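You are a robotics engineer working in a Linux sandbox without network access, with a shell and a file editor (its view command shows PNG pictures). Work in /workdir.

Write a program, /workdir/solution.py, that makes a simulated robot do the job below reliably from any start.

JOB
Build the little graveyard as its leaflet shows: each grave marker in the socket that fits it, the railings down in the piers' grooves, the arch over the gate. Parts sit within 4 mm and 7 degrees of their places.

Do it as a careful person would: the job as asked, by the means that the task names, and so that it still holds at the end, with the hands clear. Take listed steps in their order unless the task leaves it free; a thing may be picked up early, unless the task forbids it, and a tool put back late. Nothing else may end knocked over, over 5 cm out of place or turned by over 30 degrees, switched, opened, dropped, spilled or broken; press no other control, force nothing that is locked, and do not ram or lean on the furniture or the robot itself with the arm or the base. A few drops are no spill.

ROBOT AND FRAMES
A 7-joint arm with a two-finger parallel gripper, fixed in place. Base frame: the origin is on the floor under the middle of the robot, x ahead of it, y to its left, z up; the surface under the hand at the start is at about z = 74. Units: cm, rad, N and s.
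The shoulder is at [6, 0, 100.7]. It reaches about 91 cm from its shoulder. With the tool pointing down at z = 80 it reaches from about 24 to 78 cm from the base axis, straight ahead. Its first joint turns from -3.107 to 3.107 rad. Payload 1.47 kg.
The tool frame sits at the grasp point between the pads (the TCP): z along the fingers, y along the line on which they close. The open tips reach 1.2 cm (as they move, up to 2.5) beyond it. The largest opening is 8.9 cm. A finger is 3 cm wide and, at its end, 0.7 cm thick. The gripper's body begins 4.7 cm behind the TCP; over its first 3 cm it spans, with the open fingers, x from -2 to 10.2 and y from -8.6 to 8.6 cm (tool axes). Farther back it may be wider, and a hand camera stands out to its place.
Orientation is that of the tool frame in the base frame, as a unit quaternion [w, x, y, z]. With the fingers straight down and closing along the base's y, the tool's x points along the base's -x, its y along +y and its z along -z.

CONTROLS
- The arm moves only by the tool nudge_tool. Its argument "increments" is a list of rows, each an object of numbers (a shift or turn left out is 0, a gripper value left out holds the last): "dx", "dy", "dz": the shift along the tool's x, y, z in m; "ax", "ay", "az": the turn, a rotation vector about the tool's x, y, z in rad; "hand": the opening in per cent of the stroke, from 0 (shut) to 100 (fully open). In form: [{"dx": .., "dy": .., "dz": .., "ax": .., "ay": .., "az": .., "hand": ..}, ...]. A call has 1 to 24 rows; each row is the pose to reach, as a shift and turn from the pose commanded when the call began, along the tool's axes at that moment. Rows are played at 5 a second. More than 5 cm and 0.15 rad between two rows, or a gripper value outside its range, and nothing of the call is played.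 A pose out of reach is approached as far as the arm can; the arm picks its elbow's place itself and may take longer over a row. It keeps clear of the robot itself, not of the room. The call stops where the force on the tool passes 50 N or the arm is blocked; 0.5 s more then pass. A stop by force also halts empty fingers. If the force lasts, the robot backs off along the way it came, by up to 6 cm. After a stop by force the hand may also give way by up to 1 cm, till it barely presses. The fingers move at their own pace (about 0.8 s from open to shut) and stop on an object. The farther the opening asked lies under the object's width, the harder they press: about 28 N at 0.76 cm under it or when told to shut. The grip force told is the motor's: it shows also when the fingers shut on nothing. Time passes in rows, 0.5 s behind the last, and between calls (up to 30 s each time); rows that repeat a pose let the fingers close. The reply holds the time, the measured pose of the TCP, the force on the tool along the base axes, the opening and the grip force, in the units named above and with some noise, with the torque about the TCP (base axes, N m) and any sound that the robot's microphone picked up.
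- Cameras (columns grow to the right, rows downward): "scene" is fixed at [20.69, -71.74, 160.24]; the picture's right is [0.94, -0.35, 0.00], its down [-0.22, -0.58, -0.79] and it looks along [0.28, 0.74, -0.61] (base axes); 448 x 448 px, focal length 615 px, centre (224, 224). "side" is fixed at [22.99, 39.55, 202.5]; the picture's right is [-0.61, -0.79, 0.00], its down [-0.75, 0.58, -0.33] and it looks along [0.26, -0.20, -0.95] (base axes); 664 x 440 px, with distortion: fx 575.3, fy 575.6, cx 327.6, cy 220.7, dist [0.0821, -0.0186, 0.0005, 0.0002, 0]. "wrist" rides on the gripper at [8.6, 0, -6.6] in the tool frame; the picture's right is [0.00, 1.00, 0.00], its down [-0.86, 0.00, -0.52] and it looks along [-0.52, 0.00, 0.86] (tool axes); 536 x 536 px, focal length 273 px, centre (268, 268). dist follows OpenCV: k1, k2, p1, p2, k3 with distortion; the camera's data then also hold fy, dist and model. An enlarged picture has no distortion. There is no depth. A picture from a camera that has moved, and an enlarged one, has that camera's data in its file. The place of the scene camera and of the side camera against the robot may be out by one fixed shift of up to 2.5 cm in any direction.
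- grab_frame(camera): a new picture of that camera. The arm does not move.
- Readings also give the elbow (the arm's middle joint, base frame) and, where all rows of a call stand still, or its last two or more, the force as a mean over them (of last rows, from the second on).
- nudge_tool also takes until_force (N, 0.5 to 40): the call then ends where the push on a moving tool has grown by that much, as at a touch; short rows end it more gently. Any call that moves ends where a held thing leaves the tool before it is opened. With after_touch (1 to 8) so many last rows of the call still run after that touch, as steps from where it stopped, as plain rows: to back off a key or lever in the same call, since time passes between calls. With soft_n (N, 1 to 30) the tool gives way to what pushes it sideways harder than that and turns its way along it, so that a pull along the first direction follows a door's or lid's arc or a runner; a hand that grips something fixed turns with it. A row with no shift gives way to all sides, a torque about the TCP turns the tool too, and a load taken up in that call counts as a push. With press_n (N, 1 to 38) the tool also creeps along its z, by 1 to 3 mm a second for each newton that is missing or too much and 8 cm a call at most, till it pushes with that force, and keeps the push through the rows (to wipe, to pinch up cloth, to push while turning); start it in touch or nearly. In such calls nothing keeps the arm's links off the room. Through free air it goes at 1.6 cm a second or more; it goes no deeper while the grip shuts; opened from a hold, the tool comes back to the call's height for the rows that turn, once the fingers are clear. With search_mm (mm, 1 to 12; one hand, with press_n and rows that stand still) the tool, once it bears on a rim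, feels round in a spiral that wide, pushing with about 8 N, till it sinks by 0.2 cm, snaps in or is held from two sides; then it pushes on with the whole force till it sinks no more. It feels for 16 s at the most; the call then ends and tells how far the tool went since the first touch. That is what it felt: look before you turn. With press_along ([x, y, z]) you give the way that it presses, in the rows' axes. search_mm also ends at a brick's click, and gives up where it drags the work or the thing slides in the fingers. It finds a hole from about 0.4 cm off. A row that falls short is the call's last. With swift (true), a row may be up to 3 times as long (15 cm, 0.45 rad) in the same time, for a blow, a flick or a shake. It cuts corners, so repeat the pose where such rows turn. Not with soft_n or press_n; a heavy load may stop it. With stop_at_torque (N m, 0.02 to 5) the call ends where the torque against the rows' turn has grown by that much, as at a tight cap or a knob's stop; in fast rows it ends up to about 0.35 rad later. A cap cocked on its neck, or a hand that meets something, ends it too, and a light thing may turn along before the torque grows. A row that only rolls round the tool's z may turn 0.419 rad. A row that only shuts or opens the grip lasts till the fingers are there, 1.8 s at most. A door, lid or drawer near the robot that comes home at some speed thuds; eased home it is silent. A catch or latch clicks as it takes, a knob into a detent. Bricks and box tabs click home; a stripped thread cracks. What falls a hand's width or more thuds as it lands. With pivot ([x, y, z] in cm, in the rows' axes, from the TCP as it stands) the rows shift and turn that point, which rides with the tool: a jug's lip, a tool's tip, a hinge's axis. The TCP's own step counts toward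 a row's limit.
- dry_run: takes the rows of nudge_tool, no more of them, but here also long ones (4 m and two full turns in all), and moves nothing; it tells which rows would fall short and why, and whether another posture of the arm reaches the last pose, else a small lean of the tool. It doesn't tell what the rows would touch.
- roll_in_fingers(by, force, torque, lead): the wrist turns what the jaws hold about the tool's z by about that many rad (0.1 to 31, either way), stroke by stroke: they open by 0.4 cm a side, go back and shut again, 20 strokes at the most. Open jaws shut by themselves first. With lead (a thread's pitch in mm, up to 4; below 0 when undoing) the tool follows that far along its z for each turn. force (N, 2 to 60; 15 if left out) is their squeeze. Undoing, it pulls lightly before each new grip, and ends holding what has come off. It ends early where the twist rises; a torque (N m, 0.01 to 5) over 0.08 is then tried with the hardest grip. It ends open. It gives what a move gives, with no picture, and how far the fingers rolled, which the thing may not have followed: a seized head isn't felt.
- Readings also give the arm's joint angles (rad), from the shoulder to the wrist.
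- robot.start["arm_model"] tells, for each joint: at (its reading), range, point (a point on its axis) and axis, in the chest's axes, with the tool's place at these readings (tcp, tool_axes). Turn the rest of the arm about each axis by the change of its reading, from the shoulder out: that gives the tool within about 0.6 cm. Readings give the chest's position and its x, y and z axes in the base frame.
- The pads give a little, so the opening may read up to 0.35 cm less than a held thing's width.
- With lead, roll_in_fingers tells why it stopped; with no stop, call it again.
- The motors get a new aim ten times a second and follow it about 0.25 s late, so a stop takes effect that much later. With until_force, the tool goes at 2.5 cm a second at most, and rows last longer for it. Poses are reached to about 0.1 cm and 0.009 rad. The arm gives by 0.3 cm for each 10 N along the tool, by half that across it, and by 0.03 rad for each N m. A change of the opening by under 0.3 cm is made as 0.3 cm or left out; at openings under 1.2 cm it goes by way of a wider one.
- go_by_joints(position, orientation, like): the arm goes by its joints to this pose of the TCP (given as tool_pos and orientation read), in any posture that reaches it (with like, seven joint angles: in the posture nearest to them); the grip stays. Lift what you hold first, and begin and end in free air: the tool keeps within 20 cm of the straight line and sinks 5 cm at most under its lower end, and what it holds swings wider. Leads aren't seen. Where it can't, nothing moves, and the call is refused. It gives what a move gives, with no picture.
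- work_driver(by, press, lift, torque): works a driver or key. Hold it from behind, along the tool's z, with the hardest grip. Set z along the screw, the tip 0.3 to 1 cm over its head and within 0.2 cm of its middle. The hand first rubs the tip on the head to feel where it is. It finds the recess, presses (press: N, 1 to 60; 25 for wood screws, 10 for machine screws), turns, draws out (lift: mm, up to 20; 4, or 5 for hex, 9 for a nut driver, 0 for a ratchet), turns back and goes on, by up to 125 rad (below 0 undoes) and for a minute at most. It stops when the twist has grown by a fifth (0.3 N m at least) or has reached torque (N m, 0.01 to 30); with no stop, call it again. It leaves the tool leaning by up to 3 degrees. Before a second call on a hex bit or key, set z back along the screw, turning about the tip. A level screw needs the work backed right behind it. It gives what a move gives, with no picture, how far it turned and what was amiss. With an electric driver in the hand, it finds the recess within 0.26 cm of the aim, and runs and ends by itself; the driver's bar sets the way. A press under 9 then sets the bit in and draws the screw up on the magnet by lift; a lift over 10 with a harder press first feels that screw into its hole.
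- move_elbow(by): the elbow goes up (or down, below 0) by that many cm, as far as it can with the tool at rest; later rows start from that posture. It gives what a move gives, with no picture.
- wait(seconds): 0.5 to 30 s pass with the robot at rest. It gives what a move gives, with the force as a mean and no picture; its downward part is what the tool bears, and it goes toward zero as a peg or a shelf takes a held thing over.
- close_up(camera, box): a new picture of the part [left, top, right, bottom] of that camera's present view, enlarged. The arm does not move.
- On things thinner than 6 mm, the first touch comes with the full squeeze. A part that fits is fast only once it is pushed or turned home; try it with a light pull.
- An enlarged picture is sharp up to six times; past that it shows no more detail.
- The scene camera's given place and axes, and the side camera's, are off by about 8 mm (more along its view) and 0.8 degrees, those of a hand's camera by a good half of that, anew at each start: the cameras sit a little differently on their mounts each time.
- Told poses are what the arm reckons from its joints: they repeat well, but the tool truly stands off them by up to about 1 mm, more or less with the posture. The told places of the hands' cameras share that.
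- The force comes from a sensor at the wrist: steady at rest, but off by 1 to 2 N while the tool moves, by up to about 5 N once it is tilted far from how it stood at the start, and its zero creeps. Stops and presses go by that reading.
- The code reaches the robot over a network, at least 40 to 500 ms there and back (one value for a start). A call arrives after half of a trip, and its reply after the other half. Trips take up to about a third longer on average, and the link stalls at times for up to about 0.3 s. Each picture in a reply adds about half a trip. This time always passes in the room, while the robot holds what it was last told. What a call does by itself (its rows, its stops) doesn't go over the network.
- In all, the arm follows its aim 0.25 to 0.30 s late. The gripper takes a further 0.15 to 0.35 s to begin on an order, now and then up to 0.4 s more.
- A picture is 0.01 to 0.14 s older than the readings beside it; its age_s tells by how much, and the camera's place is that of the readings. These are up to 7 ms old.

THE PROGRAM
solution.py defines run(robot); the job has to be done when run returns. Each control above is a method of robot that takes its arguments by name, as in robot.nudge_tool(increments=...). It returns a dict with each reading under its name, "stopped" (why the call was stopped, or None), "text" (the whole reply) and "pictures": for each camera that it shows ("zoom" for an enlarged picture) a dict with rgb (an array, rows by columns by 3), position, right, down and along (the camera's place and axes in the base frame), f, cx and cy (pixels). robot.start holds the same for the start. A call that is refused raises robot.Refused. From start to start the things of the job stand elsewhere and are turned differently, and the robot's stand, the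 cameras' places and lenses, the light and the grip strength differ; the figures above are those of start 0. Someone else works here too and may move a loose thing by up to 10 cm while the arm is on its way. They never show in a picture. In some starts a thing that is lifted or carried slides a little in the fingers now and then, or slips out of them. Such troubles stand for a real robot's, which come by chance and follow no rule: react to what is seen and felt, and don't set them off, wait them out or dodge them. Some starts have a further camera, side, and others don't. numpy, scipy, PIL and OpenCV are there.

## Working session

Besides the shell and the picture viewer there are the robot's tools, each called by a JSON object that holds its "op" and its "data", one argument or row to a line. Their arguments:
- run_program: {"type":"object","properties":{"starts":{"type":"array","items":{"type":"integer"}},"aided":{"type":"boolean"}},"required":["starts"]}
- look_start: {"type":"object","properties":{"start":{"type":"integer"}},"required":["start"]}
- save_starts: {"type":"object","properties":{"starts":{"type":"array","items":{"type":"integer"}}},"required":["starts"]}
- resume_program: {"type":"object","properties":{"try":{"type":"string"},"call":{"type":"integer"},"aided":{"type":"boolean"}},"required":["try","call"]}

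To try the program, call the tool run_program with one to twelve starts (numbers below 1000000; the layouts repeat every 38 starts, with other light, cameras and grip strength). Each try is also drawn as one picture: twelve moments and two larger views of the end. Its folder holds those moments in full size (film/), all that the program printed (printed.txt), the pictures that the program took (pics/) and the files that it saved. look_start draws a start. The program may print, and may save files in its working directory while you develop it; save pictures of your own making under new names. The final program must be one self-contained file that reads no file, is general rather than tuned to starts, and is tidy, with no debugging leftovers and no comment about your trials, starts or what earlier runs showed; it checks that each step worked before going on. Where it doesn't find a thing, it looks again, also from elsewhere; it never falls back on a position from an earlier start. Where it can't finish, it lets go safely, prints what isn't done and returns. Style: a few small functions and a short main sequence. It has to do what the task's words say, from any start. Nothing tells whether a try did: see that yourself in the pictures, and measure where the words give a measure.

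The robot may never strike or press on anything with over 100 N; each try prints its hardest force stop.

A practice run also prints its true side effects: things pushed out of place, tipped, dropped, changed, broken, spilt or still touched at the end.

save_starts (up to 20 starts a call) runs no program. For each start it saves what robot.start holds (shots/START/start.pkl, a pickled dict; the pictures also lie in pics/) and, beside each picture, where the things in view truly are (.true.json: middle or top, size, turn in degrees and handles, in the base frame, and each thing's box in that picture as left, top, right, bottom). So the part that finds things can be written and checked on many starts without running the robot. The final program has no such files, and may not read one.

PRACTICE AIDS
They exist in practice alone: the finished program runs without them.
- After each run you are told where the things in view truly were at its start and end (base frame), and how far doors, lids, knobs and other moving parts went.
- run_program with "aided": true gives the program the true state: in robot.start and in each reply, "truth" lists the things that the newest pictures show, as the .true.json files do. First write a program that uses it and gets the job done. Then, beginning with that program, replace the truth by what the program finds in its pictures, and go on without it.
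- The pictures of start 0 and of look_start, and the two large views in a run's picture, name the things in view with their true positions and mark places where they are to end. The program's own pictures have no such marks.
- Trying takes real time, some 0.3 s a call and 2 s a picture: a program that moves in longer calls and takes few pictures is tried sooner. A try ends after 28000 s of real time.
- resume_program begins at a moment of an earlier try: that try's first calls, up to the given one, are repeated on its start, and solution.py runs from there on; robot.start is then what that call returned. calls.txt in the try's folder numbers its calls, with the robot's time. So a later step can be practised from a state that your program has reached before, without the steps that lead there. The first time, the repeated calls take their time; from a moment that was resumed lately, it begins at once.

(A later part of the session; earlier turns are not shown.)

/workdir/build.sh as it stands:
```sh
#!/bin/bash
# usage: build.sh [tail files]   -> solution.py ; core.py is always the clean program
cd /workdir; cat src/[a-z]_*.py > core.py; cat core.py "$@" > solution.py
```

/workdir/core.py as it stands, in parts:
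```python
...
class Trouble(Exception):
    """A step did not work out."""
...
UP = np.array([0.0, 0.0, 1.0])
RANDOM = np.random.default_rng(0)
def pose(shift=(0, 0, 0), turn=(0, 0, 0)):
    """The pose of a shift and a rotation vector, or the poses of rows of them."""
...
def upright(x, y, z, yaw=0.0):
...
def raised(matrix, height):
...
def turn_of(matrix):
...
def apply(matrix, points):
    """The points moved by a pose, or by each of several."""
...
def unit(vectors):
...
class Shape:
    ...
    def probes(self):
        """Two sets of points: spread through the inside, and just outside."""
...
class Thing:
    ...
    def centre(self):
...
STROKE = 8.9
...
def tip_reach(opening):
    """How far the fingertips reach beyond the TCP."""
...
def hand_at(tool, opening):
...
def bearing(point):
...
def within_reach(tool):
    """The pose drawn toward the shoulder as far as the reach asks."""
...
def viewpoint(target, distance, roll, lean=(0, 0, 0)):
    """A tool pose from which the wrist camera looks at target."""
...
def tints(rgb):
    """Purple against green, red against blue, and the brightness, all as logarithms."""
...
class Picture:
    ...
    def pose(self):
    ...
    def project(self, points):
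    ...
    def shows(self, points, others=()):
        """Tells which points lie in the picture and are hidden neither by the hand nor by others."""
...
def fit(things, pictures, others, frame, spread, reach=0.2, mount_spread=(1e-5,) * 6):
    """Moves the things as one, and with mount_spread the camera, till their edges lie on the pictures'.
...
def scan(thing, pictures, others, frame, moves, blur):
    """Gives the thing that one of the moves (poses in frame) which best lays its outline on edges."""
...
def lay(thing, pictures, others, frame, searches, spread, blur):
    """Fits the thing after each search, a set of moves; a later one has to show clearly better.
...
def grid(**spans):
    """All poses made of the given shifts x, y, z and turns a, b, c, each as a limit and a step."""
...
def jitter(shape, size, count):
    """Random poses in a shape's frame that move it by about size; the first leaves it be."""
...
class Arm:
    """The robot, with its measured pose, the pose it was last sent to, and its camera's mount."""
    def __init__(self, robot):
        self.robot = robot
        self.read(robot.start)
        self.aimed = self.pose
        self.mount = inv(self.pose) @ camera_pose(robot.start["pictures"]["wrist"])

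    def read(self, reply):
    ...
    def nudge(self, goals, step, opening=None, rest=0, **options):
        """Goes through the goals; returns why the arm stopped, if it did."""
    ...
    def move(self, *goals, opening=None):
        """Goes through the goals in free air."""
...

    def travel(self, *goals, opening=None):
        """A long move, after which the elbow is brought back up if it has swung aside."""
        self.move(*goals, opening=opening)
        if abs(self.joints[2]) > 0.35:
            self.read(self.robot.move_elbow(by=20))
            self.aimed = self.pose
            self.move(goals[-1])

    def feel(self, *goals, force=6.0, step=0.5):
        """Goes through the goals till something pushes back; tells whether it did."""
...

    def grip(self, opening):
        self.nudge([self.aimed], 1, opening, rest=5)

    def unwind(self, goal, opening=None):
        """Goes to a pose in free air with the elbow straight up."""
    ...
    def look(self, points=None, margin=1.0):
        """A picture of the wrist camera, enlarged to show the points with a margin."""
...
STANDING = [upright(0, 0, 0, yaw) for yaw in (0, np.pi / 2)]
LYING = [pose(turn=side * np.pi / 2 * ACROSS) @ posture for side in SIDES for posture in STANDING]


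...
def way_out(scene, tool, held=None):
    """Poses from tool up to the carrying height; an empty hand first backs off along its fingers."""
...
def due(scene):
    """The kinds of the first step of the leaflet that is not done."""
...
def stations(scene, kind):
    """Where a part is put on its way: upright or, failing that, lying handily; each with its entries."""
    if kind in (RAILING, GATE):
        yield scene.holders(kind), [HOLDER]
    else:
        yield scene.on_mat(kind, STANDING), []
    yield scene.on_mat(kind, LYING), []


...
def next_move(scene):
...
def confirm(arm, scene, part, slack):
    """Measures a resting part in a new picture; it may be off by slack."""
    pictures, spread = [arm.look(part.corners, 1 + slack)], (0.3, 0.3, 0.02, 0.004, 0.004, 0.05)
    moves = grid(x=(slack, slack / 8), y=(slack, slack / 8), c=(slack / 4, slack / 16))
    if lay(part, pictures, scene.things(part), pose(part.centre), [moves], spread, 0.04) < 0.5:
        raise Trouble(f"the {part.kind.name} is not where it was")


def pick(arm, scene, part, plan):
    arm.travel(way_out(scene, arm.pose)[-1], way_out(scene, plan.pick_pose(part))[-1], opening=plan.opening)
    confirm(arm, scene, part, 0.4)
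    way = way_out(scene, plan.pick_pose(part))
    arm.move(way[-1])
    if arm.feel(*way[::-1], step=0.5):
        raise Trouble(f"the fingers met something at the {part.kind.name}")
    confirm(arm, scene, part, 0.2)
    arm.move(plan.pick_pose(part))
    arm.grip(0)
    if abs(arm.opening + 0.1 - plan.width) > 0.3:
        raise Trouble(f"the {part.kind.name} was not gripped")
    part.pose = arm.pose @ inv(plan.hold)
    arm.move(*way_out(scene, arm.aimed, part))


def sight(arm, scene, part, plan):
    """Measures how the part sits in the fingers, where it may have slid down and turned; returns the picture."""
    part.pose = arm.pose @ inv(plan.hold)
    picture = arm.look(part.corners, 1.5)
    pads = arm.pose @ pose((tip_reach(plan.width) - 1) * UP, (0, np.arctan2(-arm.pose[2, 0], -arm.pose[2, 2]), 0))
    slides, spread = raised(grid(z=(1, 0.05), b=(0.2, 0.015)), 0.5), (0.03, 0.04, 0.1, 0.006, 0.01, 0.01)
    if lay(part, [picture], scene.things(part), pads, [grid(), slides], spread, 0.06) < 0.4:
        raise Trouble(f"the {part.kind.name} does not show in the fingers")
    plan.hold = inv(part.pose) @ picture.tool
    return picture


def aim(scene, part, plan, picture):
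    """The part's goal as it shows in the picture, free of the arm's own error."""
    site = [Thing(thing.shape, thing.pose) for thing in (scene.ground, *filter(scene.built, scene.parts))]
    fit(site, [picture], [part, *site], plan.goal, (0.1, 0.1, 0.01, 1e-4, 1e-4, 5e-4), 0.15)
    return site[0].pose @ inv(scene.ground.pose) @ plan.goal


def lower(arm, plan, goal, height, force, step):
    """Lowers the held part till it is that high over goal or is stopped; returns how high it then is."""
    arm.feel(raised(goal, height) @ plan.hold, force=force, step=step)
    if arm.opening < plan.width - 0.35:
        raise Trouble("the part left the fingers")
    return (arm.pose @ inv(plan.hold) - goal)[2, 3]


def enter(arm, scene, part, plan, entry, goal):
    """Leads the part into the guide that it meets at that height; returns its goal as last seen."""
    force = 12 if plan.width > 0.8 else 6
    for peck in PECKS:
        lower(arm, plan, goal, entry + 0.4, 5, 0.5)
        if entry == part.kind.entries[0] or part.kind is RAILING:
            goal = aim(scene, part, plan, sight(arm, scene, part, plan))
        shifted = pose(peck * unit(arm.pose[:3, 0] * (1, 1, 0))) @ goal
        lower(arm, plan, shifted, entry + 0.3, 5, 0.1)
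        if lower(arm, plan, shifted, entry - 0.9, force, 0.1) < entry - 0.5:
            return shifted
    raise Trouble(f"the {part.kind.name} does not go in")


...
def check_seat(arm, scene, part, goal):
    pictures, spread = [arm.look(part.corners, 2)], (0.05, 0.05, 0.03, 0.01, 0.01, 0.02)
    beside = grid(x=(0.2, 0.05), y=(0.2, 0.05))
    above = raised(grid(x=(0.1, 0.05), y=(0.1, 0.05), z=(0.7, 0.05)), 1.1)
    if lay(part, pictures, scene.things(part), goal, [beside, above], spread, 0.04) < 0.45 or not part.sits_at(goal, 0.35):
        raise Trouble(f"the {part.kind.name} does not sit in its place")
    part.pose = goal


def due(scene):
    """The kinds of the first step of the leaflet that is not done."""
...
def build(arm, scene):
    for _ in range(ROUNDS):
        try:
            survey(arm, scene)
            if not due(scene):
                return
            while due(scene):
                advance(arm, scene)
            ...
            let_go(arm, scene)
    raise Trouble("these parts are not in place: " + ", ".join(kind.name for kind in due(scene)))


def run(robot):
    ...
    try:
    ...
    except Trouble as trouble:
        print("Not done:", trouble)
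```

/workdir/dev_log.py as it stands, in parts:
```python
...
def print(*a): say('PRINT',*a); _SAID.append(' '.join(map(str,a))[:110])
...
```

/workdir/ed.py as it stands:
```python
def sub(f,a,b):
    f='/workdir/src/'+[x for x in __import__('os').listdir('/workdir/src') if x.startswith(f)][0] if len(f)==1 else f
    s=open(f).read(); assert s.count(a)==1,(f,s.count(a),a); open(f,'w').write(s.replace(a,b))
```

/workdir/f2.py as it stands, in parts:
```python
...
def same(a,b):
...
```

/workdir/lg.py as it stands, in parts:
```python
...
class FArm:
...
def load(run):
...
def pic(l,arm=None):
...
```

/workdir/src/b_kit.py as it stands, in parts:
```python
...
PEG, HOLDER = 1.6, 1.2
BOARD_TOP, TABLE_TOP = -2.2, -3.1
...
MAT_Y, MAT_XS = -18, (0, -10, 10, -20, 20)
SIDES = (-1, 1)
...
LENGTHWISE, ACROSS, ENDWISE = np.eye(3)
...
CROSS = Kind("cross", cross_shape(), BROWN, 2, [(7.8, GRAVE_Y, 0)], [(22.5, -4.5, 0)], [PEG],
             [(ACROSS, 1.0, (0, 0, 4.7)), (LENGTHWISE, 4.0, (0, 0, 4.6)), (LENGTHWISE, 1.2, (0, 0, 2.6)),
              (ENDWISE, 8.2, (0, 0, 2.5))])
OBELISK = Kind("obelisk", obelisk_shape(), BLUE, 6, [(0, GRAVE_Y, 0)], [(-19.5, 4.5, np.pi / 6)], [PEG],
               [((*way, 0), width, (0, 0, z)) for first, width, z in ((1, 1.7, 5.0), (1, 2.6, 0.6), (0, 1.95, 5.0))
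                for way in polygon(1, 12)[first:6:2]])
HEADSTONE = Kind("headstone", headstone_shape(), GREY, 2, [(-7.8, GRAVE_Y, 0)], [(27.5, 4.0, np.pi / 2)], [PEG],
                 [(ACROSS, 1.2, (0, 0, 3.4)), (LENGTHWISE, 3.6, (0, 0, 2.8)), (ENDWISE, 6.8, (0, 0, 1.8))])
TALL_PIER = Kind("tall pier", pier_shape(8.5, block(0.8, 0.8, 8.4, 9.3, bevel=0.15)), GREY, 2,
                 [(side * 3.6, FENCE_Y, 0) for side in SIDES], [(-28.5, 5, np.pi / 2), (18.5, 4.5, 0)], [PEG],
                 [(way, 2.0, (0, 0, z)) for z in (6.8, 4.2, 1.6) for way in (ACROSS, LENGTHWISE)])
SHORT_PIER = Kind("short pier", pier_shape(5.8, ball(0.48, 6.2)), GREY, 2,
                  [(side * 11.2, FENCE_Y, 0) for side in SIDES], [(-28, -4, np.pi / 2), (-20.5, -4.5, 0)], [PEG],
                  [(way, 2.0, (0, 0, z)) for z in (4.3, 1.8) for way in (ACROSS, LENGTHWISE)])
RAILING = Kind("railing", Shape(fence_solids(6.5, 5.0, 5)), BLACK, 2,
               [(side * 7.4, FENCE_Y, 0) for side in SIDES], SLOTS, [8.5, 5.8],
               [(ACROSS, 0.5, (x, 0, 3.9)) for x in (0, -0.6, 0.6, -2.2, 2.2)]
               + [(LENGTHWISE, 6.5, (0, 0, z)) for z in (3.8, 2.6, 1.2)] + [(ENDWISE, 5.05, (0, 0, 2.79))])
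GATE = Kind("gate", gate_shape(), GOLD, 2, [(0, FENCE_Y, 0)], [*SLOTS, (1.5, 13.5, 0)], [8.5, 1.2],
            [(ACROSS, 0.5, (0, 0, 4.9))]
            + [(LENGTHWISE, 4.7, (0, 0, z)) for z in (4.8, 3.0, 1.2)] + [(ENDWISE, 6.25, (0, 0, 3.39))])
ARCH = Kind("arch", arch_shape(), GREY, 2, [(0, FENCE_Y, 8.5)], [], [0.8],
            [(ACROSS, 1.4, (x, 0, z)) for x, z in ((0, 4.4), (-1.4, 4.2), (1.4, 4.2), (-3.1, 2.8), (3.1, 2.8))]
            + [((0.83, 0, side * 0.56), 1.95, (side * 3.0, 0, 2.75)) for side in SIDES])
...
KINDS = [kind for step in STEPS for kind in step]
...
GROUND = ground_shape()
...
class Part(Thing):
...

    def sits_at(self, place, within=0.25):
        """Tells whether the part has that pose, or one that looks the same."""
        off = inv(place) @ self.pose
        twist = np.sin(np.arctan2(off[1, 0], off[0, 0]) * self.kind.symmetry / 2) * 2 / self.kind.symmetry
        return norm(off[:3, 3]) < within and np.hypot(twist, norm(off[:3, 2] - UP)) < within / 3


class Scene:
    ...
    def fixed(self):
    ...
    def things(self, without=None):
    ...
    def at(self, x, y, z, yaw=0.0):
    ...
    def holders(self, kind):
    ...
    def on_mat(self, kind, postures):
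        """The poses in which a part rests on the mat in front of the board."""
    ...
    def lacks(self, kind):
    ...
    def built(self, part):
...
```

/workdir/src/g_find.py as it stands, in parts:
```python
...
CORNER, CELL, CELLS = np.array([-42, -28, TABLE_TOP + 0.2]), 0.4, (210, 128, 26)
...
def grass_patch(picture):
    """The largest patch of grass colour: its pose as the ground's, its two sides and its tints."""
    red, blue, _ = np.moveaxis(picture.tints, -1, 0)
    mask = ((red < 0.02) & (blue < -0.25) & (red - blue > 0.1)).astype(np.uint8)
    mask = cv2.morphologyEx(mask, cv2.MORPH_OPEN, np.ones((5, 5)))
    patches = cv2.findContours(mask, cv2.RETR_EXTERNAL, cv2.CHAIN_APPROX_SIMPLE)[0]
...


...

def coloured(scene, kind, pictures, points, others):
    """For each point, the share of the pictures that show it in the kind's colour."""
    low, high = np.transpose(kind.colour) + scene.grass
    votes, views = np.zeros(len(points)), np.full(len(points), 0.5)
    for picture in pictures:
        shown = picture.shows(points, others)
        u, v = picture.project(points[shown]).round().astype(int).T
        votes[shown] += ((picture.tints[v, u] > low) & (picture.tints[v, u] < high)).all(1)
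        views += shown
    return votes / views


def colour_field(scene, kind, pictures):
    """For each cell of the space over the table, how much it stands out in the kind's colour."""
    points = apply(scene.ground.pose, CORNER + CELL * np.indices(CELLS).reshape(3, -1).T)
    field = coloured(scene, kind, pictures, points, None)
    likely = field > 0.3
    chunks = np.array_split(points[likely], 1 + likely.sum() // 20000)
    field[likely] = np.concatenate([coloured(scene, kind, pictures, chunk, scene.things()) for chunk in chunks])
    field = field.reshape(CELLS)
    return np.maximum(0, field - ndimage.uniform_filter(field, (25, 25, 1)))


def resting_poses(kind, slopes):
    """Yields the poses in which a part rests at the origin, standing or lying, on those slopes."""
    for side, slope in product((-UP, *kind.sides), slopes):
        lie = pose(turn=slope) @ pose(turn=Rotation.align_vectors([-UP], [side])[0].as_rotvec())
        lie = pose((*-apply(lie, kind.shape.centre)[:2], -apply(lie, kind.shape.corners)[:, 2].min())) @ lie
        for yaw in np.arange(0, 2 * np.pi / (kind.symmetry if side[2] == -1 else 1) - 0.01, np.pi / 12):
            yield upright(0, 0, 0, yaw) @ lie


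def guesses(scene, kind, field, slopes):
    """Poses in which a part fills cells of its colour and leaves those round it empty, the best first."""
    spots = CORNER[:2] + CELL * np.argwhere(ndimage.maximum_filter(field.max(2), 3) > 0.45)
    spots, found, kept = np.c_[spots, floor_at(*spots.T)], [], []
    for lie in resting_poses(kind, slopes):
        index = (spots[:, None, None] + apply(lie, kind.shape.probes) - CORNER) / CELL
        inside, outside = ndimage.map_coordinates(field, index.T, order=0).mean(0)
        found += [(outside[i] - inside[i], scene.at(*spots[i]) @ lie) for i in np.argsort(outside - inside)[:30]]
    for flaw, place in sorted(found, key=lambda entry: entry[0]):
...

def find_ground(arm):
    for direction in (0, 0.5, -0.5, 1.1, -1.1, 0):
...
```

```bash
cd /workdir && python - <<'E'
from ed import sub
sub('f','''LYING = [pose(turn=side * np.pi / 2 * ACROSS) @ posture for side in SIDES for posture in STANDING]
''','''ON_EDGE, FLAT = [[pose(turn=side * np.pi / 2 * ACROSS) @ posture for side in SIDES] for posture in STANDING]
''')
sub('f','''    if kind in (RAILING, GATE):
        yield scene.holders(kind), [HOLDER]
    else:
        yield scene.on_mat(kind, STANDING), []
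    yield scene.on_mat(kind, LYING), []
''','''    if kind in (RAILING, GATE):
        return (scene.holders(kind), [HOLDER]), (scene.on_mat(kind, FLAT), [])
    return (scene.on_mat(kind, STANDING), []), (scene.on_mat(kind, FLAT + ON_EDGE), [])
''')
sub('g','''    red, blue, _ = np.moveaxis(picture.tints, -1, 0)
    mask = ((red < 0.02) & (blue < -0.25) & (red - blue > 0.1)).astype(np.uint8)
''','''    purple, warmth, _ = np.moveaxis(picture.tints, -1, 0)
    mask = ((purple + warmth < 0.04) & (purple - warmth < -0.5) & (warmth > 0.1)).astype(np.uint8)
''')
s=open('src/g_find.py').read()
i=s.index('def coloured'); j=s.index('def find_ground')
fg=s[j:]
s=s[:i]+fg.rstrip()+'''


def coloured(scene, kind, pictures, points, others):
    """For each point, the share of the pictures that show it in the kind's colour."""
    low, high = np.moveaxis(kind.colour, 2, 0)[:, :, None] + scene.grass
    votes, views = np.zeros((2, len(points)))
    for picture in pictures:
        shown = picture.shows(points, others)
        u, v = picture.project(points[shown]).round().astype(int).T
        votes[shown] += ((picture.tints[v, u] > low) & (picture.tints[v, u] < high)).all(2).any(0)
        views += shown
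    return votes / np.maximum(views, 3.5)


def colour_field(scene, kind, pictures):
    """For each cell of the space over the table, how much it stands out in the kind's colour."""
    points = apply(scene.ground.pose, CORNER + CELL * np.indices(CELLS).reshape(3, -1).T)
    field = coloured(scene, kind, pictures, points, None)
    likely = field > 0.2
    chunks = np.array_split(points[likely], 1 + likely.sum() // 20000)
    field[likely] = np.concatenate([coloured(scene, kind, pictures, chunk, scene.things()) for chunk in chunks])
    field = field.reshape(CELLS)
    return np.maximum(0, field - ndimage.uniform_filter(field, (25, 25, 1)))


def spots(scene, field):
    """The places where the field is densest."""
    peaks = ndimage.gaussian_filter(field ** 2, 2)
    peaks -= ndimage.gaussian_filter(peaks, (8, 8, 0))
    cells = np.argwhere(peaks == ndimage.maximum_filter(peaks, (13, 13, 51)))
    return apply(scene.ground.pose, CORNER + CELL * cells[np.argsort(-peaks[tuple(cells.T)])[:6]])


def guesses(scene, kind, field, spot):
    """Parts near spot that fill cells of their colour and leave those round them empty."""
    def flaw(places):
        cells = (apply(inv(scene.ground.pose) @ places, kind.shape.probes.reshape(-1, 3)) - CORNER) / CELL
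        inside, outside = np.split(ndimage.map_coordinates(field, cells.T, order=1), 2)
        return outside.mean(0) - inside.mean(0)

    places = pose(RANDOM.normal(spot, 1.3, (10000, 3)), Rotation.random(10000, RANDOM).as_rotvec())
    places = places @ pose(-kind.shape.centre)
    places = places[np.argsort(flaw(places))[:80]]
    for size in (0.8, 0.5, 0.3, 0.2):
        places = np.array([moved[flaw(moved).argmin()] for moved in places[:, None] @ jitter(kind.shape, size, 100)])
    parts = []
    for place in places[np.argsort(flaw(places))]:
        if len(parts) < 24 and not any(part.likens(place) for part in parts):
            parts.append(Part(kind.shape, place, kind))
    return parts


def measure(scene, part, pictures, searches, spread):
    """Fits a part to the pictures; tells from 0 to 1 how well its outline and its colour show."""
    others = scene.things(part)
    share = lay(part, pictures, others, pose(part.centre), searches, spread, 0.09)
    inside, outside = [coloured(scene, part.kind, pictures, points, others).mean()
                       for points in apply(part.pose, part.shape.probes)]
    return share * min(1.0, (inside - outside) / 0.35)


def hunt(scene, kind, pictures, field, spot):
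    """The part of that kind, in any posture near spot, that shows best, and how well it does."""
    parts = guesses(scene, kind, field, spot)
    for size, keep in ((0.4, 16), (0.25, 8), (0.12, 4)):
        moves = jitter(kind.shape, size, 800)
        parts.sort(key=lambda part: -scan(part, pictures, scene.things(), part.pose, moves, 0.6 * size))
        del parts[keep:]
    scores = [measure(scene, part, pictures, [grid()], (0.2,) * 3 + (0.06,) * 3) for part in parts]
    return parts[np.argmax(scores)], max(scores)


def examine(arm, scene, kinds, spot):
    """Looks closely at a spot from four sides; a part of those kinds that shows there joins the scene."""
    pictures = []
    for roll in np.array([2.1, 0.7, -0.7, -2.1]) * np.copysign(1, arm.joints[6]):
        arm.travel(viewpoint(spot, 30, roll))
        pictures.append(arm.look(spot[None], 7.5))
    field = colour_field(scene, kinds[0], pictures)
    part, score = max((hunt(scene, kind, pictures, field, spot) for kind in kinds), key=lambda found: found[1])
    if score > 0.58:
        scene.parts.append(part)


def search(arm, scene, kind, pictures):
    """Examines the spots at which the pictures hint at a part of that kind, while one is lacking."""
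    field = colour_field(scene, kind, pictures)
    for spot in spots(scene, field):
        if not scene.lacks(kind):
            break
        part, score = hunt(scene, kind, pictures, field, spot)
        if score > 0.25:
            alike = [other for other in KINDS if other.colour is kind.colour and scene.lacks(other)]
            examine(arm, scene, alike, part.centre)


def recognise(scene, pictures):
    """Adds to the scene the parts that stand in their places or holders."""
    searches, spread = [grid(), raised(grid(z=(0.7, 0.1)), 1.1)], (0.1, 0.1, 0.05, 0.02, 0.02, 0.03)
    for kind in KINDS:
        for place in scene.places(kind) + scene.holders(kind):
            part = Part(kind.shape, place, kind)
            if scene.lacks(kind) and all(norm(part.centre - other.centre) > 1.5 for other in scene.parts):
                if measure(scene, part, pictures, searches, spread) > 0.35:
                    scene.parts.append(part)


def survey(arm, scene):
    """Finds all parts anew. Looks over the table from several sides, and from more while one is lacking."""
    scene.parts, pictures = [], []
    for y, rolls in ((3, (-1.5, 0, 1.5)), (-14, (-0.8, 0.8)), (14, (-2.2, 2.2))):
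        for number, x in enumerate((-21, 0, 21)):
            for roll in rolls[::1 - number % 2 * 2]:
                arm.travel(viewpoint(scene.at(x, y, BOARD_TOP)[:3, 3], 35, roll), opening=STROKE)
                pictures.append(arm.look())
        recognise(scene, pictures)
        for kind in filter(scene.lacks, KINDS):
            search(arm, scene, kind, pictures)
        if not any(map(scene.lacks, KINDS)):
            break


'''
open('src/g_find.py','w').write(s)
sub('b','''    def sits_at(self, place, within=0.25):
        """Tells whether the part has that pose, or one that looks the same."""
        off = inv(place) @ self.pose
        twist = np.sin(np.arctan2(off[1, 0], off[0, 0]) * self.kind.symmetry / 2) * 2 / self.kind.symmetry
        return norm(off[:3, 3]) < within and np.hypot(twist, norm(off[:3, 2] - UP)) < within / 3
''','''    def sits_at(self, place, within=0.25):
        """Tells whether the part has that pose, or one that looks the same."""
        off = inv(place @ self.kind.turns) @ self.pose
        turn = norm(off[:, :3, :3] - np.eye(3), axis=(1, 2)).min() / np.sqrt(2)
        return norm(off[0, :3, 3]) < within and turn < within / 3
''')
sub('g','not any(part.likens(place) for part in parts)','not any(part.sits_at(place, 0.8) for part in parts)')
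sub('e','''    def travel(self, *goals, opening=None):
        """A long move, after which the elbow is brought back up if it has swung aside."""
        self.move(*goals, opening=opening)
        if abs(self.joints[2]) > 0.35:
            self.read(self.robot.move_elbow(by=20))
            self.aimed = self.pose
            self.move(goals[-1])
''','''    def travel(self, goal, opening=None):
        """A long move, first up to the goal's height; then the elbow comes back up if it has swung aside."""
        self.move(within_reach(raised(self.aimed, max(0, (goal - self.aimed)[2, 3]))), goal, opening=opening)
        if abs(self.joints[2]) > 0.35:
            self.read(self.robot.move_elbow(by=20))
            self.aimed = self.pose
            self.move(goal)
''')
sub('e','''        self.aimed = self.pose
        self.mount =''','''        self.aimed, self.shut = self.pose, False
        self.mount =''')
sub('e','''    def grip(self, opening):
        self.nudge([self.aimed], 1, opening, rest=5)
''','''    def grip(self, opening):
        self.nudge([self.aimed], 1, opening, rest=5)
        self.shut = opening == 0
''')
E
cat > src/h_work.py <<'E'
# ---------------------------------------------------------------- the work

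ROUNDS, MOVES = 14, 25
PECKS = (0, 0, 0.08, -0.08, 0.16, -0.16, 0.25, -0.25)


def confirm(arm, scene, part, slack):
    """Measures a resting part in a new picture; it may be off by slack."""
    pictures, spread = [arm.look(part.corners, 1 + slack)], (0.3, 0.3, 0.02, 0.004, 0.004, 0.05)
    moves = grid(x=(slack, slack / 8), y=(slack, slack / 8), c=(slack / 4, slack / 16))
    if lay(part, pictures, scene.things(part), pose(part.centre), [grid(), moves], spread, 0.04) < 0.5:
        raise Trouble(f"the {part.kind.name} is not where it was")


def deepen(arm, plan):
    """Sinks the fingertips as far as the top under them allows once they have closed."""
    advance = (tip_reach(plan.opening) - tip_reach(plan.width)) * arm.pose[2, 2]
    before = arm.pose
    arm.feel(raised(arm.aimed, -0.25 - advance), force=3, step=0.05)
    arm.move(raised(arm.pose, advance + 0.04))
    plan.hold = plan.hold @ inv(before) @ arm.pose


def pick(arm, scene, part, plan):
    arm.travel(way_out(scene, part.pose @ plan.approach)[-1], opening=plan.opening)
    confirm(arm, scene, part, 0.4)
    way = way_out(scene, part.pose @ plan.approach)
    arm.move(way[-1])
    arm.feel(*way[::-1])
    if norm((arm.pose - way[0])[:3, 3]) > 0.5:
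        raise Trouble(f"the fingers met something at the {part.kind.name}")
    confirm(arm, scene, part, 0.2)
    arm.move(part.pose @ plan.approach)
    if plan.depth < 0.5:
        deepen(arm, plan)
    arm.grip(0)
    if abs(arm.opening + 0.1 - plan.width) > 0.3:
        arm.grip(plan.opening)
        raise Trouble(f"the {part.kind.name} was not gripped")
    part.pose = arm.pose @ inv(plan.hold)
    arm.move(*way_out(scene, arm.aimed, part))


def sight(arm, scene, part, plan):
    """Measures how the part sits in the fingers, where it may have slid and turned; returns the picture."""
    part.pose = arm.pose @ inv(plan.hold)
    picture = arm.look(part.corners, 1.5)
    pads = arm.pose @ pose((tip_reach(plan.width) - plan.depth) * UP, (0, np.arctan2(*-arm.pose[2, [0, 2]]), 0))
    searches = [grid(), raised(grid(z=(1, 0.05), b=(0.2, 0.015)), 0.5), grid(x=(0.4, 0.1), z=(0.4, 0.1), b=(0.3, 0.02))]
    if lay(part, [picture], scene.things(part), pads, searches, (0.03, 0.04, 0.1, 0.006, 0.01, 0.01), 0.06) < 0.4:
        raise Trouble(f"the {part.kind.name} does not show in the fingers")
    plan.hold = inv(part.pose) @ picture.tool
    return picture


def aim(scene, part, plan, picture):
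    """The part's goal as it shows in the picture, free of the arm's own error."""
    site = scene.fixed()[:2] + [replace(other) for other in scene.parts if other is not part and scene.built(other)]
    fit(site, [picture], [part, *site], plan.goal, (0.1, 0.1, 0.01, 1e-4, 1e-4, 5e-4), 0.15)
    return site[0].pose @ inv(scene.ground.pose) @ plan.goal


def lower(arm, plan, goal, height, force, step):
    """Lowers the held part till it is that high over goal or is stopped; returns how high it then is."""
    arm.feel(raised(goal, height) @ plan.hold, force=force, step=step)
    if arm.opening < plan.width - 0.35:
        raise Trouble("the part left the fingers")
    return (arm.pose @ inv(plan.hold) - goal)[2, 3]


def enter(arm, scene, part, plan, entry, goal):
    """Leads the part into the guide that it meets at that height; returns its goal as last seen."""
    force = 12 if plan.width > 0.8 and plan.depth > 0.5 else 6
    for peck in PECKS:
        lower(arm, plan, goal, entry + 0.4, 5, 0.5)
        if entry == plan.entries[0] or part.kind is RAILING:
            goal = aim(scene, part, plan, sight(arm, scene, part, plan))
        shifted = pose(peck * unit(arm.pose[:3, 0] * (1, 1, 0))) @ goal
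        lower(arm, plan, shifted, entry + 0.3, 5, 0.1)
        if lower(arm, plan, shifted, entry - 0.9, force, 0.1) < entry - 0.5:
            return shifted
    raise Trouble(f"the {part.kind.name} does not go in")


def put(arm, scene, part, plan):
    arm.travel(way_out(scene, plan.goal @ plan.hold, Thing(part.shape, plan.goal))[-1])
    sight(arm, scene, part, plan)
    goal, force = plan.goal, 10 if plan.entries and plan.depth > 0.5 else 4
    for entry in plan.entries:
        goal = enter(arm, scene, part, plan, entry, goal)
    if min(plan.entries, default=np.inf) > 2:
        lower(arm, plan, goal, 0.5, force, 0.3)
    lower(arm, plan, goal, -0.7, force, 0.1)
    arm.grip(plan.width + 1.0)
    part.pose = plan.goal
    arm.move(*way_out(scene, arm.aimed))


def check_seat(arm, scene, part):
    goal, pictures, spread = part.pose, [arm.look(part.corners, 2)], (0.05, 0.05, 0.03, 0.01, 0.01, 0.02)
    beside = grid(x=(0.2, 0.05), y=(0.2, 0.05))
    above = raised(grid(x=(0.1, 0.05), y=(0.1, 0.05), z=(0.7, 0.05)), 1.1)
    if lay(part, pictures, scene.things(part), goal, [beside, above], spread, 0.04) < 0.45 or not part.sits_at(goal, 0.35):
        raise Trouble(f"the {part.kind.name} does not sit in its place")
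    part.pose = goal


def check_station(arm, scene, part):
    scene.parts.remove(part)
    examine(arm, scene, [part.kind], part.centre)
    if scene.lacks(part.kind):
        raise Trouble(f"the {part.kind.name} is not where it was put")


def advance(arm, scene):
    """Builds in a part that is due, or brings one to where it can be taken better."""
    part, plan = next_move(scene)
    pick(arm, scene, part, plan)
    put(arm, scene, part, plan)
    check = check_seat if scene.built(part) else check_station
    check(arm, scene, part)


def let_go(arm, scene):
    """Sets down on the mat whatever the fingers hold, and brings the open hand up."""
    if arm.shut and arm.opening > 0.15:
        spot = max((scene.at(x, MAT_Y, TABLE_TOP)[:3, 3] for x in MAT_XS),
                   key=lambda spot: min(12, 12, *(norm(part.centre - spot) for part in scene.parts)))
        low = upright(*spot, bearing(spot) - bearing(arm.pose[:3, 3])) @ pose(-arm.pose[:3, 3]) @ arm.pose
        low = raised(low, spot[2] + 0.2 - hand_at(low, arm.opening).bottom)
        arm.travel(within_reach(raised(low, 21)))
        arm.feel(raised(low, 15), low, force=4, step=0.3)
    arm.grip(min(STROKE, arm.opening + 1))
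    arm.move(*way_out(scene, arm.pose))


def build(arm, scene):
    for _ in range(ROUNDS):
        try:
            let_go(arm, scene)
            survey(arm, scene)
            if not due(scene):
                return
            for _ in range(MOVES):
                if due(scene):
                    advance(arm, scene)
        except (Trouble, arm.robot.Refused) as trouble:
            print(trouble)
    try:
        let_go(arm, scene)
    finally:
        raise Trouble("these parts are not in place: " + ", ".join(kind.name for kind in due(scene)))


def run(robot):
    arm = Arm(robot)
    try:
        build(arm, find_ground(arm))
    except (Trouble, robot.Refused) as trouble:
        print("Not done:", trouble)
E
./build.sh; cat > t29.py <<'E'
from lg import *
import time,sys
K={k.name:k for k in KINDS}
N={'grave cross':CROSS,'pointed obelisk':OBELISK,'round headstone':HEADSTONE,'tall gate pier':TALL_PIER,'short corner pier':SHORT_PIER,'fence railing':RAILING,'graveyard gate':GATE,'gate arch':ARCH}
D=pickle.load(open('v/drops.pkl','rb'))
for s in sys.argv[1:]:
    L=D['015_start'+s]; arm=FArm(); arm.mount=L[8]['mount']; P=[pic(l,arm) for l in L[:9]]
    g,grass,n,parts=L[8]['scene']; grass=np.array([grass[0]+grass[1],grass[0]-grass[1],grass[2]]); sc=Scene(Thing(GROUND,g),grass)
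    T={}
    for l in L[:9]:
        for t in l['truth']:
            if t['name'] in N: T[tuple(t['centre'])]=t
    def near(p,tol=.5): return [t for c,t in T.items() if norm(p.centre-c)<tol and N[t['name']] is p.kind]
    t0=time.time(); recognise(sc,P)
    print(s,'recognised',len(sc.parts),'false',[(p.kind.name,p.centre.round(1)) for p in sc.parts if not near(p)],f'{time.time()-t0:.0f}s',flush=True)
    for k in filter(sc.lacks,KINDS):
        F=colour_field(sc,k,P)
        for i,sp in enumerate(spots(sc,F)):
            if not sc.lacks(k): break
            t0=time.time(); p,sco=hunt(sc,k,P,F,sp); c=min(T,key=lambda c:norm(p.centre-c)); t=T[c]
            out=f"   {k.name:10} spot {i} {sco:.2f} near {t['name']} {norm(p.centre-c):.2f} tilt {t['tilt']}/{np.degrees(np.arccos(p.pose[2,2])):.0f} {time.time()-t0:.0f}s"
            if sco>.25:
                C=[pic(l,arm) for l in L if l.get('close',{}).get('centre')==t['centre']]
                if C and norm(p.centre-c)<3:
                    FC=colour_field(sc,k,C); R=[hunt(sc,kk,C,FC,p.centre) for kk in KINDS if kk.colour is k.colour]
                    out+=' CLOSE '+' '.join(f"{q.kind.name}:{v:.2f}" for q,v in R)
                    q,v=max((r for r in R if sc.lacks(r[0].kind)),key=lambda r:r[1])
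                    out+=f" e {norm(q.centre-c):.2f} t {np.degrees(np.arccos(q.pose[2,2])):.0f}"
                    if v>.58: sc.parts.append(q)
                elif near(p,.4): sc.parts.append(p)
            print(out,flush=True)
    print('   LACKS',[k.name for k in KINDS if sc.lacks(k)],flush=True)
E
(OMP_NUM_THREADS=1 timeout 570 python t29.py 20 21 22 23 24 25 > o1.txt 2>&1 & OMP_NUM_THREADS=1 timeout 570 python t29.py 26 27 28 29 30 31 > o2.txt 2>&1; wait); cat o1.txt o2.txt | cut -c1-170
```

```text
20 recognised 6 false [] 12s
   cross      spot 0 0.61 near grave cross 0.14 tilt 0/1 6s CLOSE cross:0.79 e 0.11 t 0
   obelisk    spot 0 0.74 near pointed obelisk 0.06 tilt 108/107 4s CLOSE obelisk:0.78 e 0.08 t 108
   headstone  spot 0 0.36 near gate arch 3.00 tilt 0/17 4s
   headstone  spot 1 0.28 near tall gate pier 1.12 tilt 0/171 5s CLOSE headstone:0.25 tall pier:0.60 short pier:0.49 arch:0.13 e 0.66 t 180
   headstone  spot 2 0.70 near round headstone 0.07 tilt 90/90 5s CLOSE headstone:0.84 tall pier:0.19 short pier:0.24 arch:0.10 e 0.05 t 90
   arch       spot 0 0.67 near gate arch 0.15 tilt 0/0 5s
   LACKS []
21 recognised 7 false [] 11s
   railing    spot 0 0.69 near fence railing 0.20 tilt 31/31 5s CLOSE railing:0.71 e 0.17 t 32
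   railing    spot 1 0.26 near tall gate pier 1.35 tilt 0/107 7s
   railing    spot 2 0.78 near fence railing 0.25 tilt 90/90 7s CLOSE railing:0.87 e 0.24 t 90
   gate       spot 0 0.68 near graveyard gate 0.06 tilt 122/123 7s CLOSE gate:0.85 e 0.10 t 122
   arch       spot 0 0.77 near gate arch 0.09 tilt 29/29 6s CLOSE headstone:0.34 tall pier:0.28 short pier:0.30 arch:0.85 e 0.05 t 29
   LACKS []
22 recognised 7 false [] 11s
   railing    spot 0 0.46 near fence railing 0.26 tilt 25/21 8s CLOSE railing:0.76 e 0.23 t 25
   railing    spot 1 0.62 near fence railing 0.21 tilt 89/89 6s CLOSE railing:0.77 e 0.22 t 89
   gate       spot 0 0.59 near graveyard gate 0.23 tilt 64/64 9s CLOSE gate:0.81 e 0.19 t 64
   arch       spot 0 0.66 near gate arch 0.13 tilt 0/0 5s CLOSE headstone:0.40 tall pier:0.23 short pier:0.26 arch:0.65 e 0.11 t 0
   LACKS []
23 recognised 6 false [] 10s
   tall pier  spot 0 0.61 near short corner pier 1.32 tilt 0/1 5s CLOSE headstone:0.30 tall pier:0.72 short pier:0.87 arch:0.23 e 0.06 t 0
   tall pier  spot 1 0.41 near short corner pier 0.08 tilt 0/1 5s CLOSE headstone:0.32 tall pier:0.70 short pier:0.88 arch:0.22 e 0.09 t 0
   tall pier  spot 2 0.75 near tall gate pier 0.08 tilt 90/90 5s CLOSE headstone:0.23 tall pier:0.71 short pier:0.51 arch:0.25 e 0.10 t 90
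   tall pier  spot 3 0.69 near tall gate pier 0.09 tilt 90/90 5s CLOSE headstone:0.28 tall pier:0.79 short pier:0.54 arch:0.20 e 0.11 t 90
   arch       spot 0 0.79 near gate arch 0.14 tilt 0/0 5s
   LACKS []
24 recognised 6 false [] 12s
   cross      spot 0 0.66 near grave cross 0.15 tilt 0/1 4s
   railing    spot 0 0.70 near fence railing 0.16 tilt 91/92 7s CLOSE railing:0.75 e 0.13 t 91
   railing    spot 1 0.57 near fence railing 0.19 tilt 90/89 8s CLOSE railing:0.72 e 0.22 t 90
   gate       spot 0 0.60 near graveyard gate 0.10 tilt 71/71 8s CLOSE gate:0.74 e 0.12 t 72
   arch       spot 0 0.22 near fence railing 1.31 tilt 91/134 5s
   arch       spot 1 0.55 near gate arch 0.08 tilt 0/0 5s
   LACKS []
25 recognised 6 false [] 11s
   cross      spot 0 0.76 near grave cross 0.06 tilt 0/0 4s
   obelisk    spot 0 0.64 near pointed obelisk 0.11 tilt 0/0 4s
   headstone  spot 0 0.52 near tall gate pier 1.91 tilt 90/85 4s CLOSE headstone:0.39 tall pier:0.80 short pier:0.59 arch:0.28 e 0.09 t 90
   headstone  spot 1 0.39 near gate arch 1.39 tilt 0/45 3s
   headstone  spot 2 0.42 near gate arch 2.29 tilt 0/22 4s
   headstone  spot 3 0.75 near round headstone 0.03 tilt 90/90 3s CLOSE headstone:0.80 tall pier:0.20 short pier:0.30 arch:0.19 e 0.09 t 90
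   arch       spot 0 0.73 near gate arch 0.14 tilt 0/0 5s
   LACKS []
26 recognised 6 false [] 11s
   tall pier  spot 0 0.73 near tall gate pier 0.09 tilt 0/0 5s CLOSE headstone:0.28 tall pier:0.68 short pier:0.42 arch:0.19 e 0.62 t 180
   tall pier  spot 1 0.35 near gate arch 1.63 tilt 0/149 5s
   tall pier  spot 2 0.36 near short corner pier 0.82 tilt 90/95 5s CLOSE headstone:0.43 tall pier:0.35 short pier:0.81 arch:0.27 e 0.08 t 90
   tall pier  spot 3 0.74 near tall gate pier 0.08 tilt 0/0 5s CLOSE headstone:0.23 tall pier:0.85 short pier:0.47 arch:0.20 e 0.08 t 0
   short pier spot 0 0.70 near short corner pier 0.06 tilt 0/1 5s CLOSE headstone:0.22 tall pier:0.68 short pier:0.83 arch:0.19 e 0.09 t 0
   arch       spot 0 0.73 near gate arch 0.07 tilt 0/0 5s
   LACKS []
27 recognised 6 false [] 11s
   cross      spot 0 0.72 near grave cross 0.06 tilt 93/93 4s CLOSE cross:0.75 e 0.04 t 93
   obelisk    spot 0 0.71 near pointed obelisk 0.04 tilt 0/0 4s
   headstone  spot 0 0.74 near round headstone 0.02 tilt 90/89 5s CLOSE headstone:0.88 tall pier:0.19 short pier:0.27 arch:0.23 e 0.02 t 90
   tall pier  spot 0 0.71 near tall gate pier 0.02 tilt 0/0 5s CLOSE headstone:0.20 tall pier:0.82 short pier:0.42 arch:0.13 e 0.06 t 0
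   arch       spot 0 0.74 near gate arch 0.13 tilt 0/0 5s CLOSE headstone:0.35 tall pier:0.27 short pier:0.25 arch:0.85 e 0.11 t 0
   LACKS []
28 recognised 7 false [] 12s
   railing    spot 0 0.59 near fence railing 0.18 tilt 0/0 6s CLOSE railing:0.76 e 0.15 t 0
   railing    spot 1 0.69 near fence railing 0.25 tilt 75/75 8s CLOSE railing:0.83 e 0.21 t 76
   gate       spot 0 0.63 near graveyard gate 0.15 tilt 18/18 7s CLOSE gate:0.86 e 0.12 t 18
   arch       spot 0 0.70 near gate arch 0.11 tilt 0/0 6s
   LACKS []
29 recognised 7 false [] 12s
   railing    spot 0 0.59 near fence railing 0.08 tilt 0/0 8s CLOSE railing:0.73 e 0.11 t 0
   railing    spot 1 0.71 near fence railing 0.17 tilt 70/70 7s CLOSE railing:0.73 e 0.19 t 70
   gate       spot 0 0.73 near graveyard gate 0.18 tilt 90/90 7s CLOSE gate:0.73 e 0.16 t 90
   arch       spot 0 0.78 near gate arch 0.05 tilt 0/0 5s CLOSE headstone:0.39 tall pier:0.24 short pier:0.32 arch:0.75 e 0.10 t 0
   LACKS []
30 recognised 7 false [] 12s
   railing    spot 0 0.75 near fence railing 0.40 tilt 90/89 7s CLOSE railing:0.84 e 0.39 t 90
   railing    spot 1 0.69 near fence railing 0.28 tilt 90/90 7s CLOSE railing:0.77 e 0.28 t 90
   gate       spot 0 0.74 near graveyard gate 0.42 tilt 90/90 8s CLOSE gate:0.82 e 0.42 t 90
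   arch       spot 0 0.77 near gate arch 0.35 tilt 0/0 6s CLOSE headstone:0.25 tall pier:0.21 short pier:0.28 arch:0.80 e 0.38 t 0
   LACKS []
31 recognised 6 false [] 11s
   cross      spot 0 0.75 near grave cross 0.08 tilt 86/87 5s CLOSE cross:0.76 e 0.14 t 86
   obelisk    spot 0 0.70 near pointed obelisk 0.02 tilt 75/75 6s CLOSE obelisk:0.75 e 0.04 t 75
   headstone  spot 0 0.31 near tall gate pier 1.30 tilt 0/8 4s CLOSE headstone:0.30 tall pier:0.81 short pier:0.61 arch:0.22 e 0.06 t 0
   headstone  spot 1 0.42 near gate arch 0.96 tilt 0/50 4s
   headstone  spot 2 0.76 near round headstone 0.07 tilt 0/0 5s CLOSE headstone:0.85 tall pier:0.22 short pier:0.26 arch:0.18 e 0.09 t 0
   arch       spot 0 0.78 near gate arch 0.03 tilt 0/0 6s
   LACKS []
```

```bash
cd /workdir && cat > t30.py <<'E'
from lg import *
import glob
for f in sorted(glob.glob('runs/01[45]_*/log.pkl')):
    run=f.split('/')[1]; L=load(run)
    l=[l for l in L if 'scene' in l][0]; g=l['scene'][0]
    t=[t for t in l['truth'] or [] if t['name']=='graveyard ground'] or [t for m in L for t in m['truth'] or [] if t['name']=='graveyard ground']
    c=np.array(t[0]['centre']); m0=L[0]['mount']
    print(run,(g[:3,3]-[c[0],c[1],77.1]).round(2),'mount',l['mount'][:3,3].round(2),'given',m0[:3,3].round(2),np.degrees(turn_of(inv(m0)@l['mount'])).round(2))
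E
python t30.py
```

```text
014_start11 [ 0.01 -0.   -0.03] mount [ 8.64  0.04 -6.31] given [ 8.72 -0.1  -6.72] [-0.23  0.25 -0.1 ]
014_start13 [-0.05  0.06  0.03] mount [ 9.17  0.02 -7.67] given [ 8.63  0.2  -6.69] [-0.03  0.62 -0.5 ]
014_start14 [-0.03  0.11 -0.  ] mount [ 8.66  0.34 -7.76] given [ 8.73  0.13 -6.71] [ 0.21  0.48 -0.17]
014_start15 [-0.03  0.07 -0.01] mount [ 8.68  0.63 -7.06] given [ 8.69  0.16 -6.75] [-0.24 -0.21 -0.15]
014_start16 [-0.05 -0.01 -0.09] mount [ 8.52 -0.39 -7.43] given [ 8.79  0.13 -6.73] [ 0.01  0.17 -0.38]
014_start17 [ 0.05  0.04 -0.06] mount [ 8.64 -0.22 -6.54] given [ 8.66 -0.1  -6.67] [ 0.13  0.15 -0.46]
014_start6 [-0.04  0.02  0.03] mount [ 8.92  0.24 -7.63] given [ 8.54  0.1  -6.72] [-0.17  0.27  0.45]
014_start7 [ 0.01 -0.02  0.03] mount [ 8.3  -0.32 -6.05] given [ 8.82  0.02 -6.72] [ 0.21  0.69 -0.92]
015_start20 [ 0.01  0.01 -0.03] mount [ 8.85 -0.19 -5.55] given [ 8.74  0.1  -6.71] [ 0.52  0.62 -0.42]
015_start21 [-0.02  0.01  0.04] mount [ 9.   -0.16 -6.57] given [ 8.76  0.07 -6.7 ] [-0.35  0.3   0.64]
015_start22 [-0.03  0.05 -0.03] mount [ 8.77  0.34 -6.67] given [ 8.51 -0.07 -6.71] [0.31 0.58 0.12]
015_start23 [-0.05 -0.01  0.04] mount [ 8.89 -0.07 -6.98] given [ 8.68 -0.15 -6.72] [-0.31 -0.05  0.2 ]
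015_start24 [-0.02 -0.03 -0.01] mount [ 8.75 -0.07 -6.73] given [ 8.63 -0.21 -6.75] [ 0.04  0.71 -0.38]
015_start25 [-0.    0.04  0.07] mount [ 8.07 -0.13 -6.88] given [ 8.63  0.14 -6.61] [ 0.25 -0.64 -0.04]
015_start26 [ 0.02  0.04 -0.09] mount [ 9.48 -0.05 -6.82] given [ 8.5  -0.07 -6.72] [ 0.29  0.23 -0.  ]
015_start27 [0.02 0.01 0.  ] mount [ 8.88 -0.29 -6.7 ] given [ 8.65 -0.14 -6.71] [ 0.26 -0.15  0.12]
015_start28 [-0.06  0.1  -0.06] mount [ 8.18 -0.04 -6.92] given [ 8.72 -0.11 -6.71] [-0.12 -0.3  -0.07]
015_start29 [ 0.02  0.03 -0.11] mount [ 8.6  -0.05 -5.78] given [ 8.68  0.13 -6.71] [-0.   -0.48  0.25]
015_start30 [ 0.11 -0.08  0.16] mount [ 8.8  -0.24 -6.66] given [ 8.51  0.03 -6.71] [-0.08  0.17  0.27]
015_start31 [ 0.    0.04 -0.08] mount [ 8.95 -0.11 -6.71] given [ 8.78  0.11 -6.74] [-0.14  0.07 -0.22]
```

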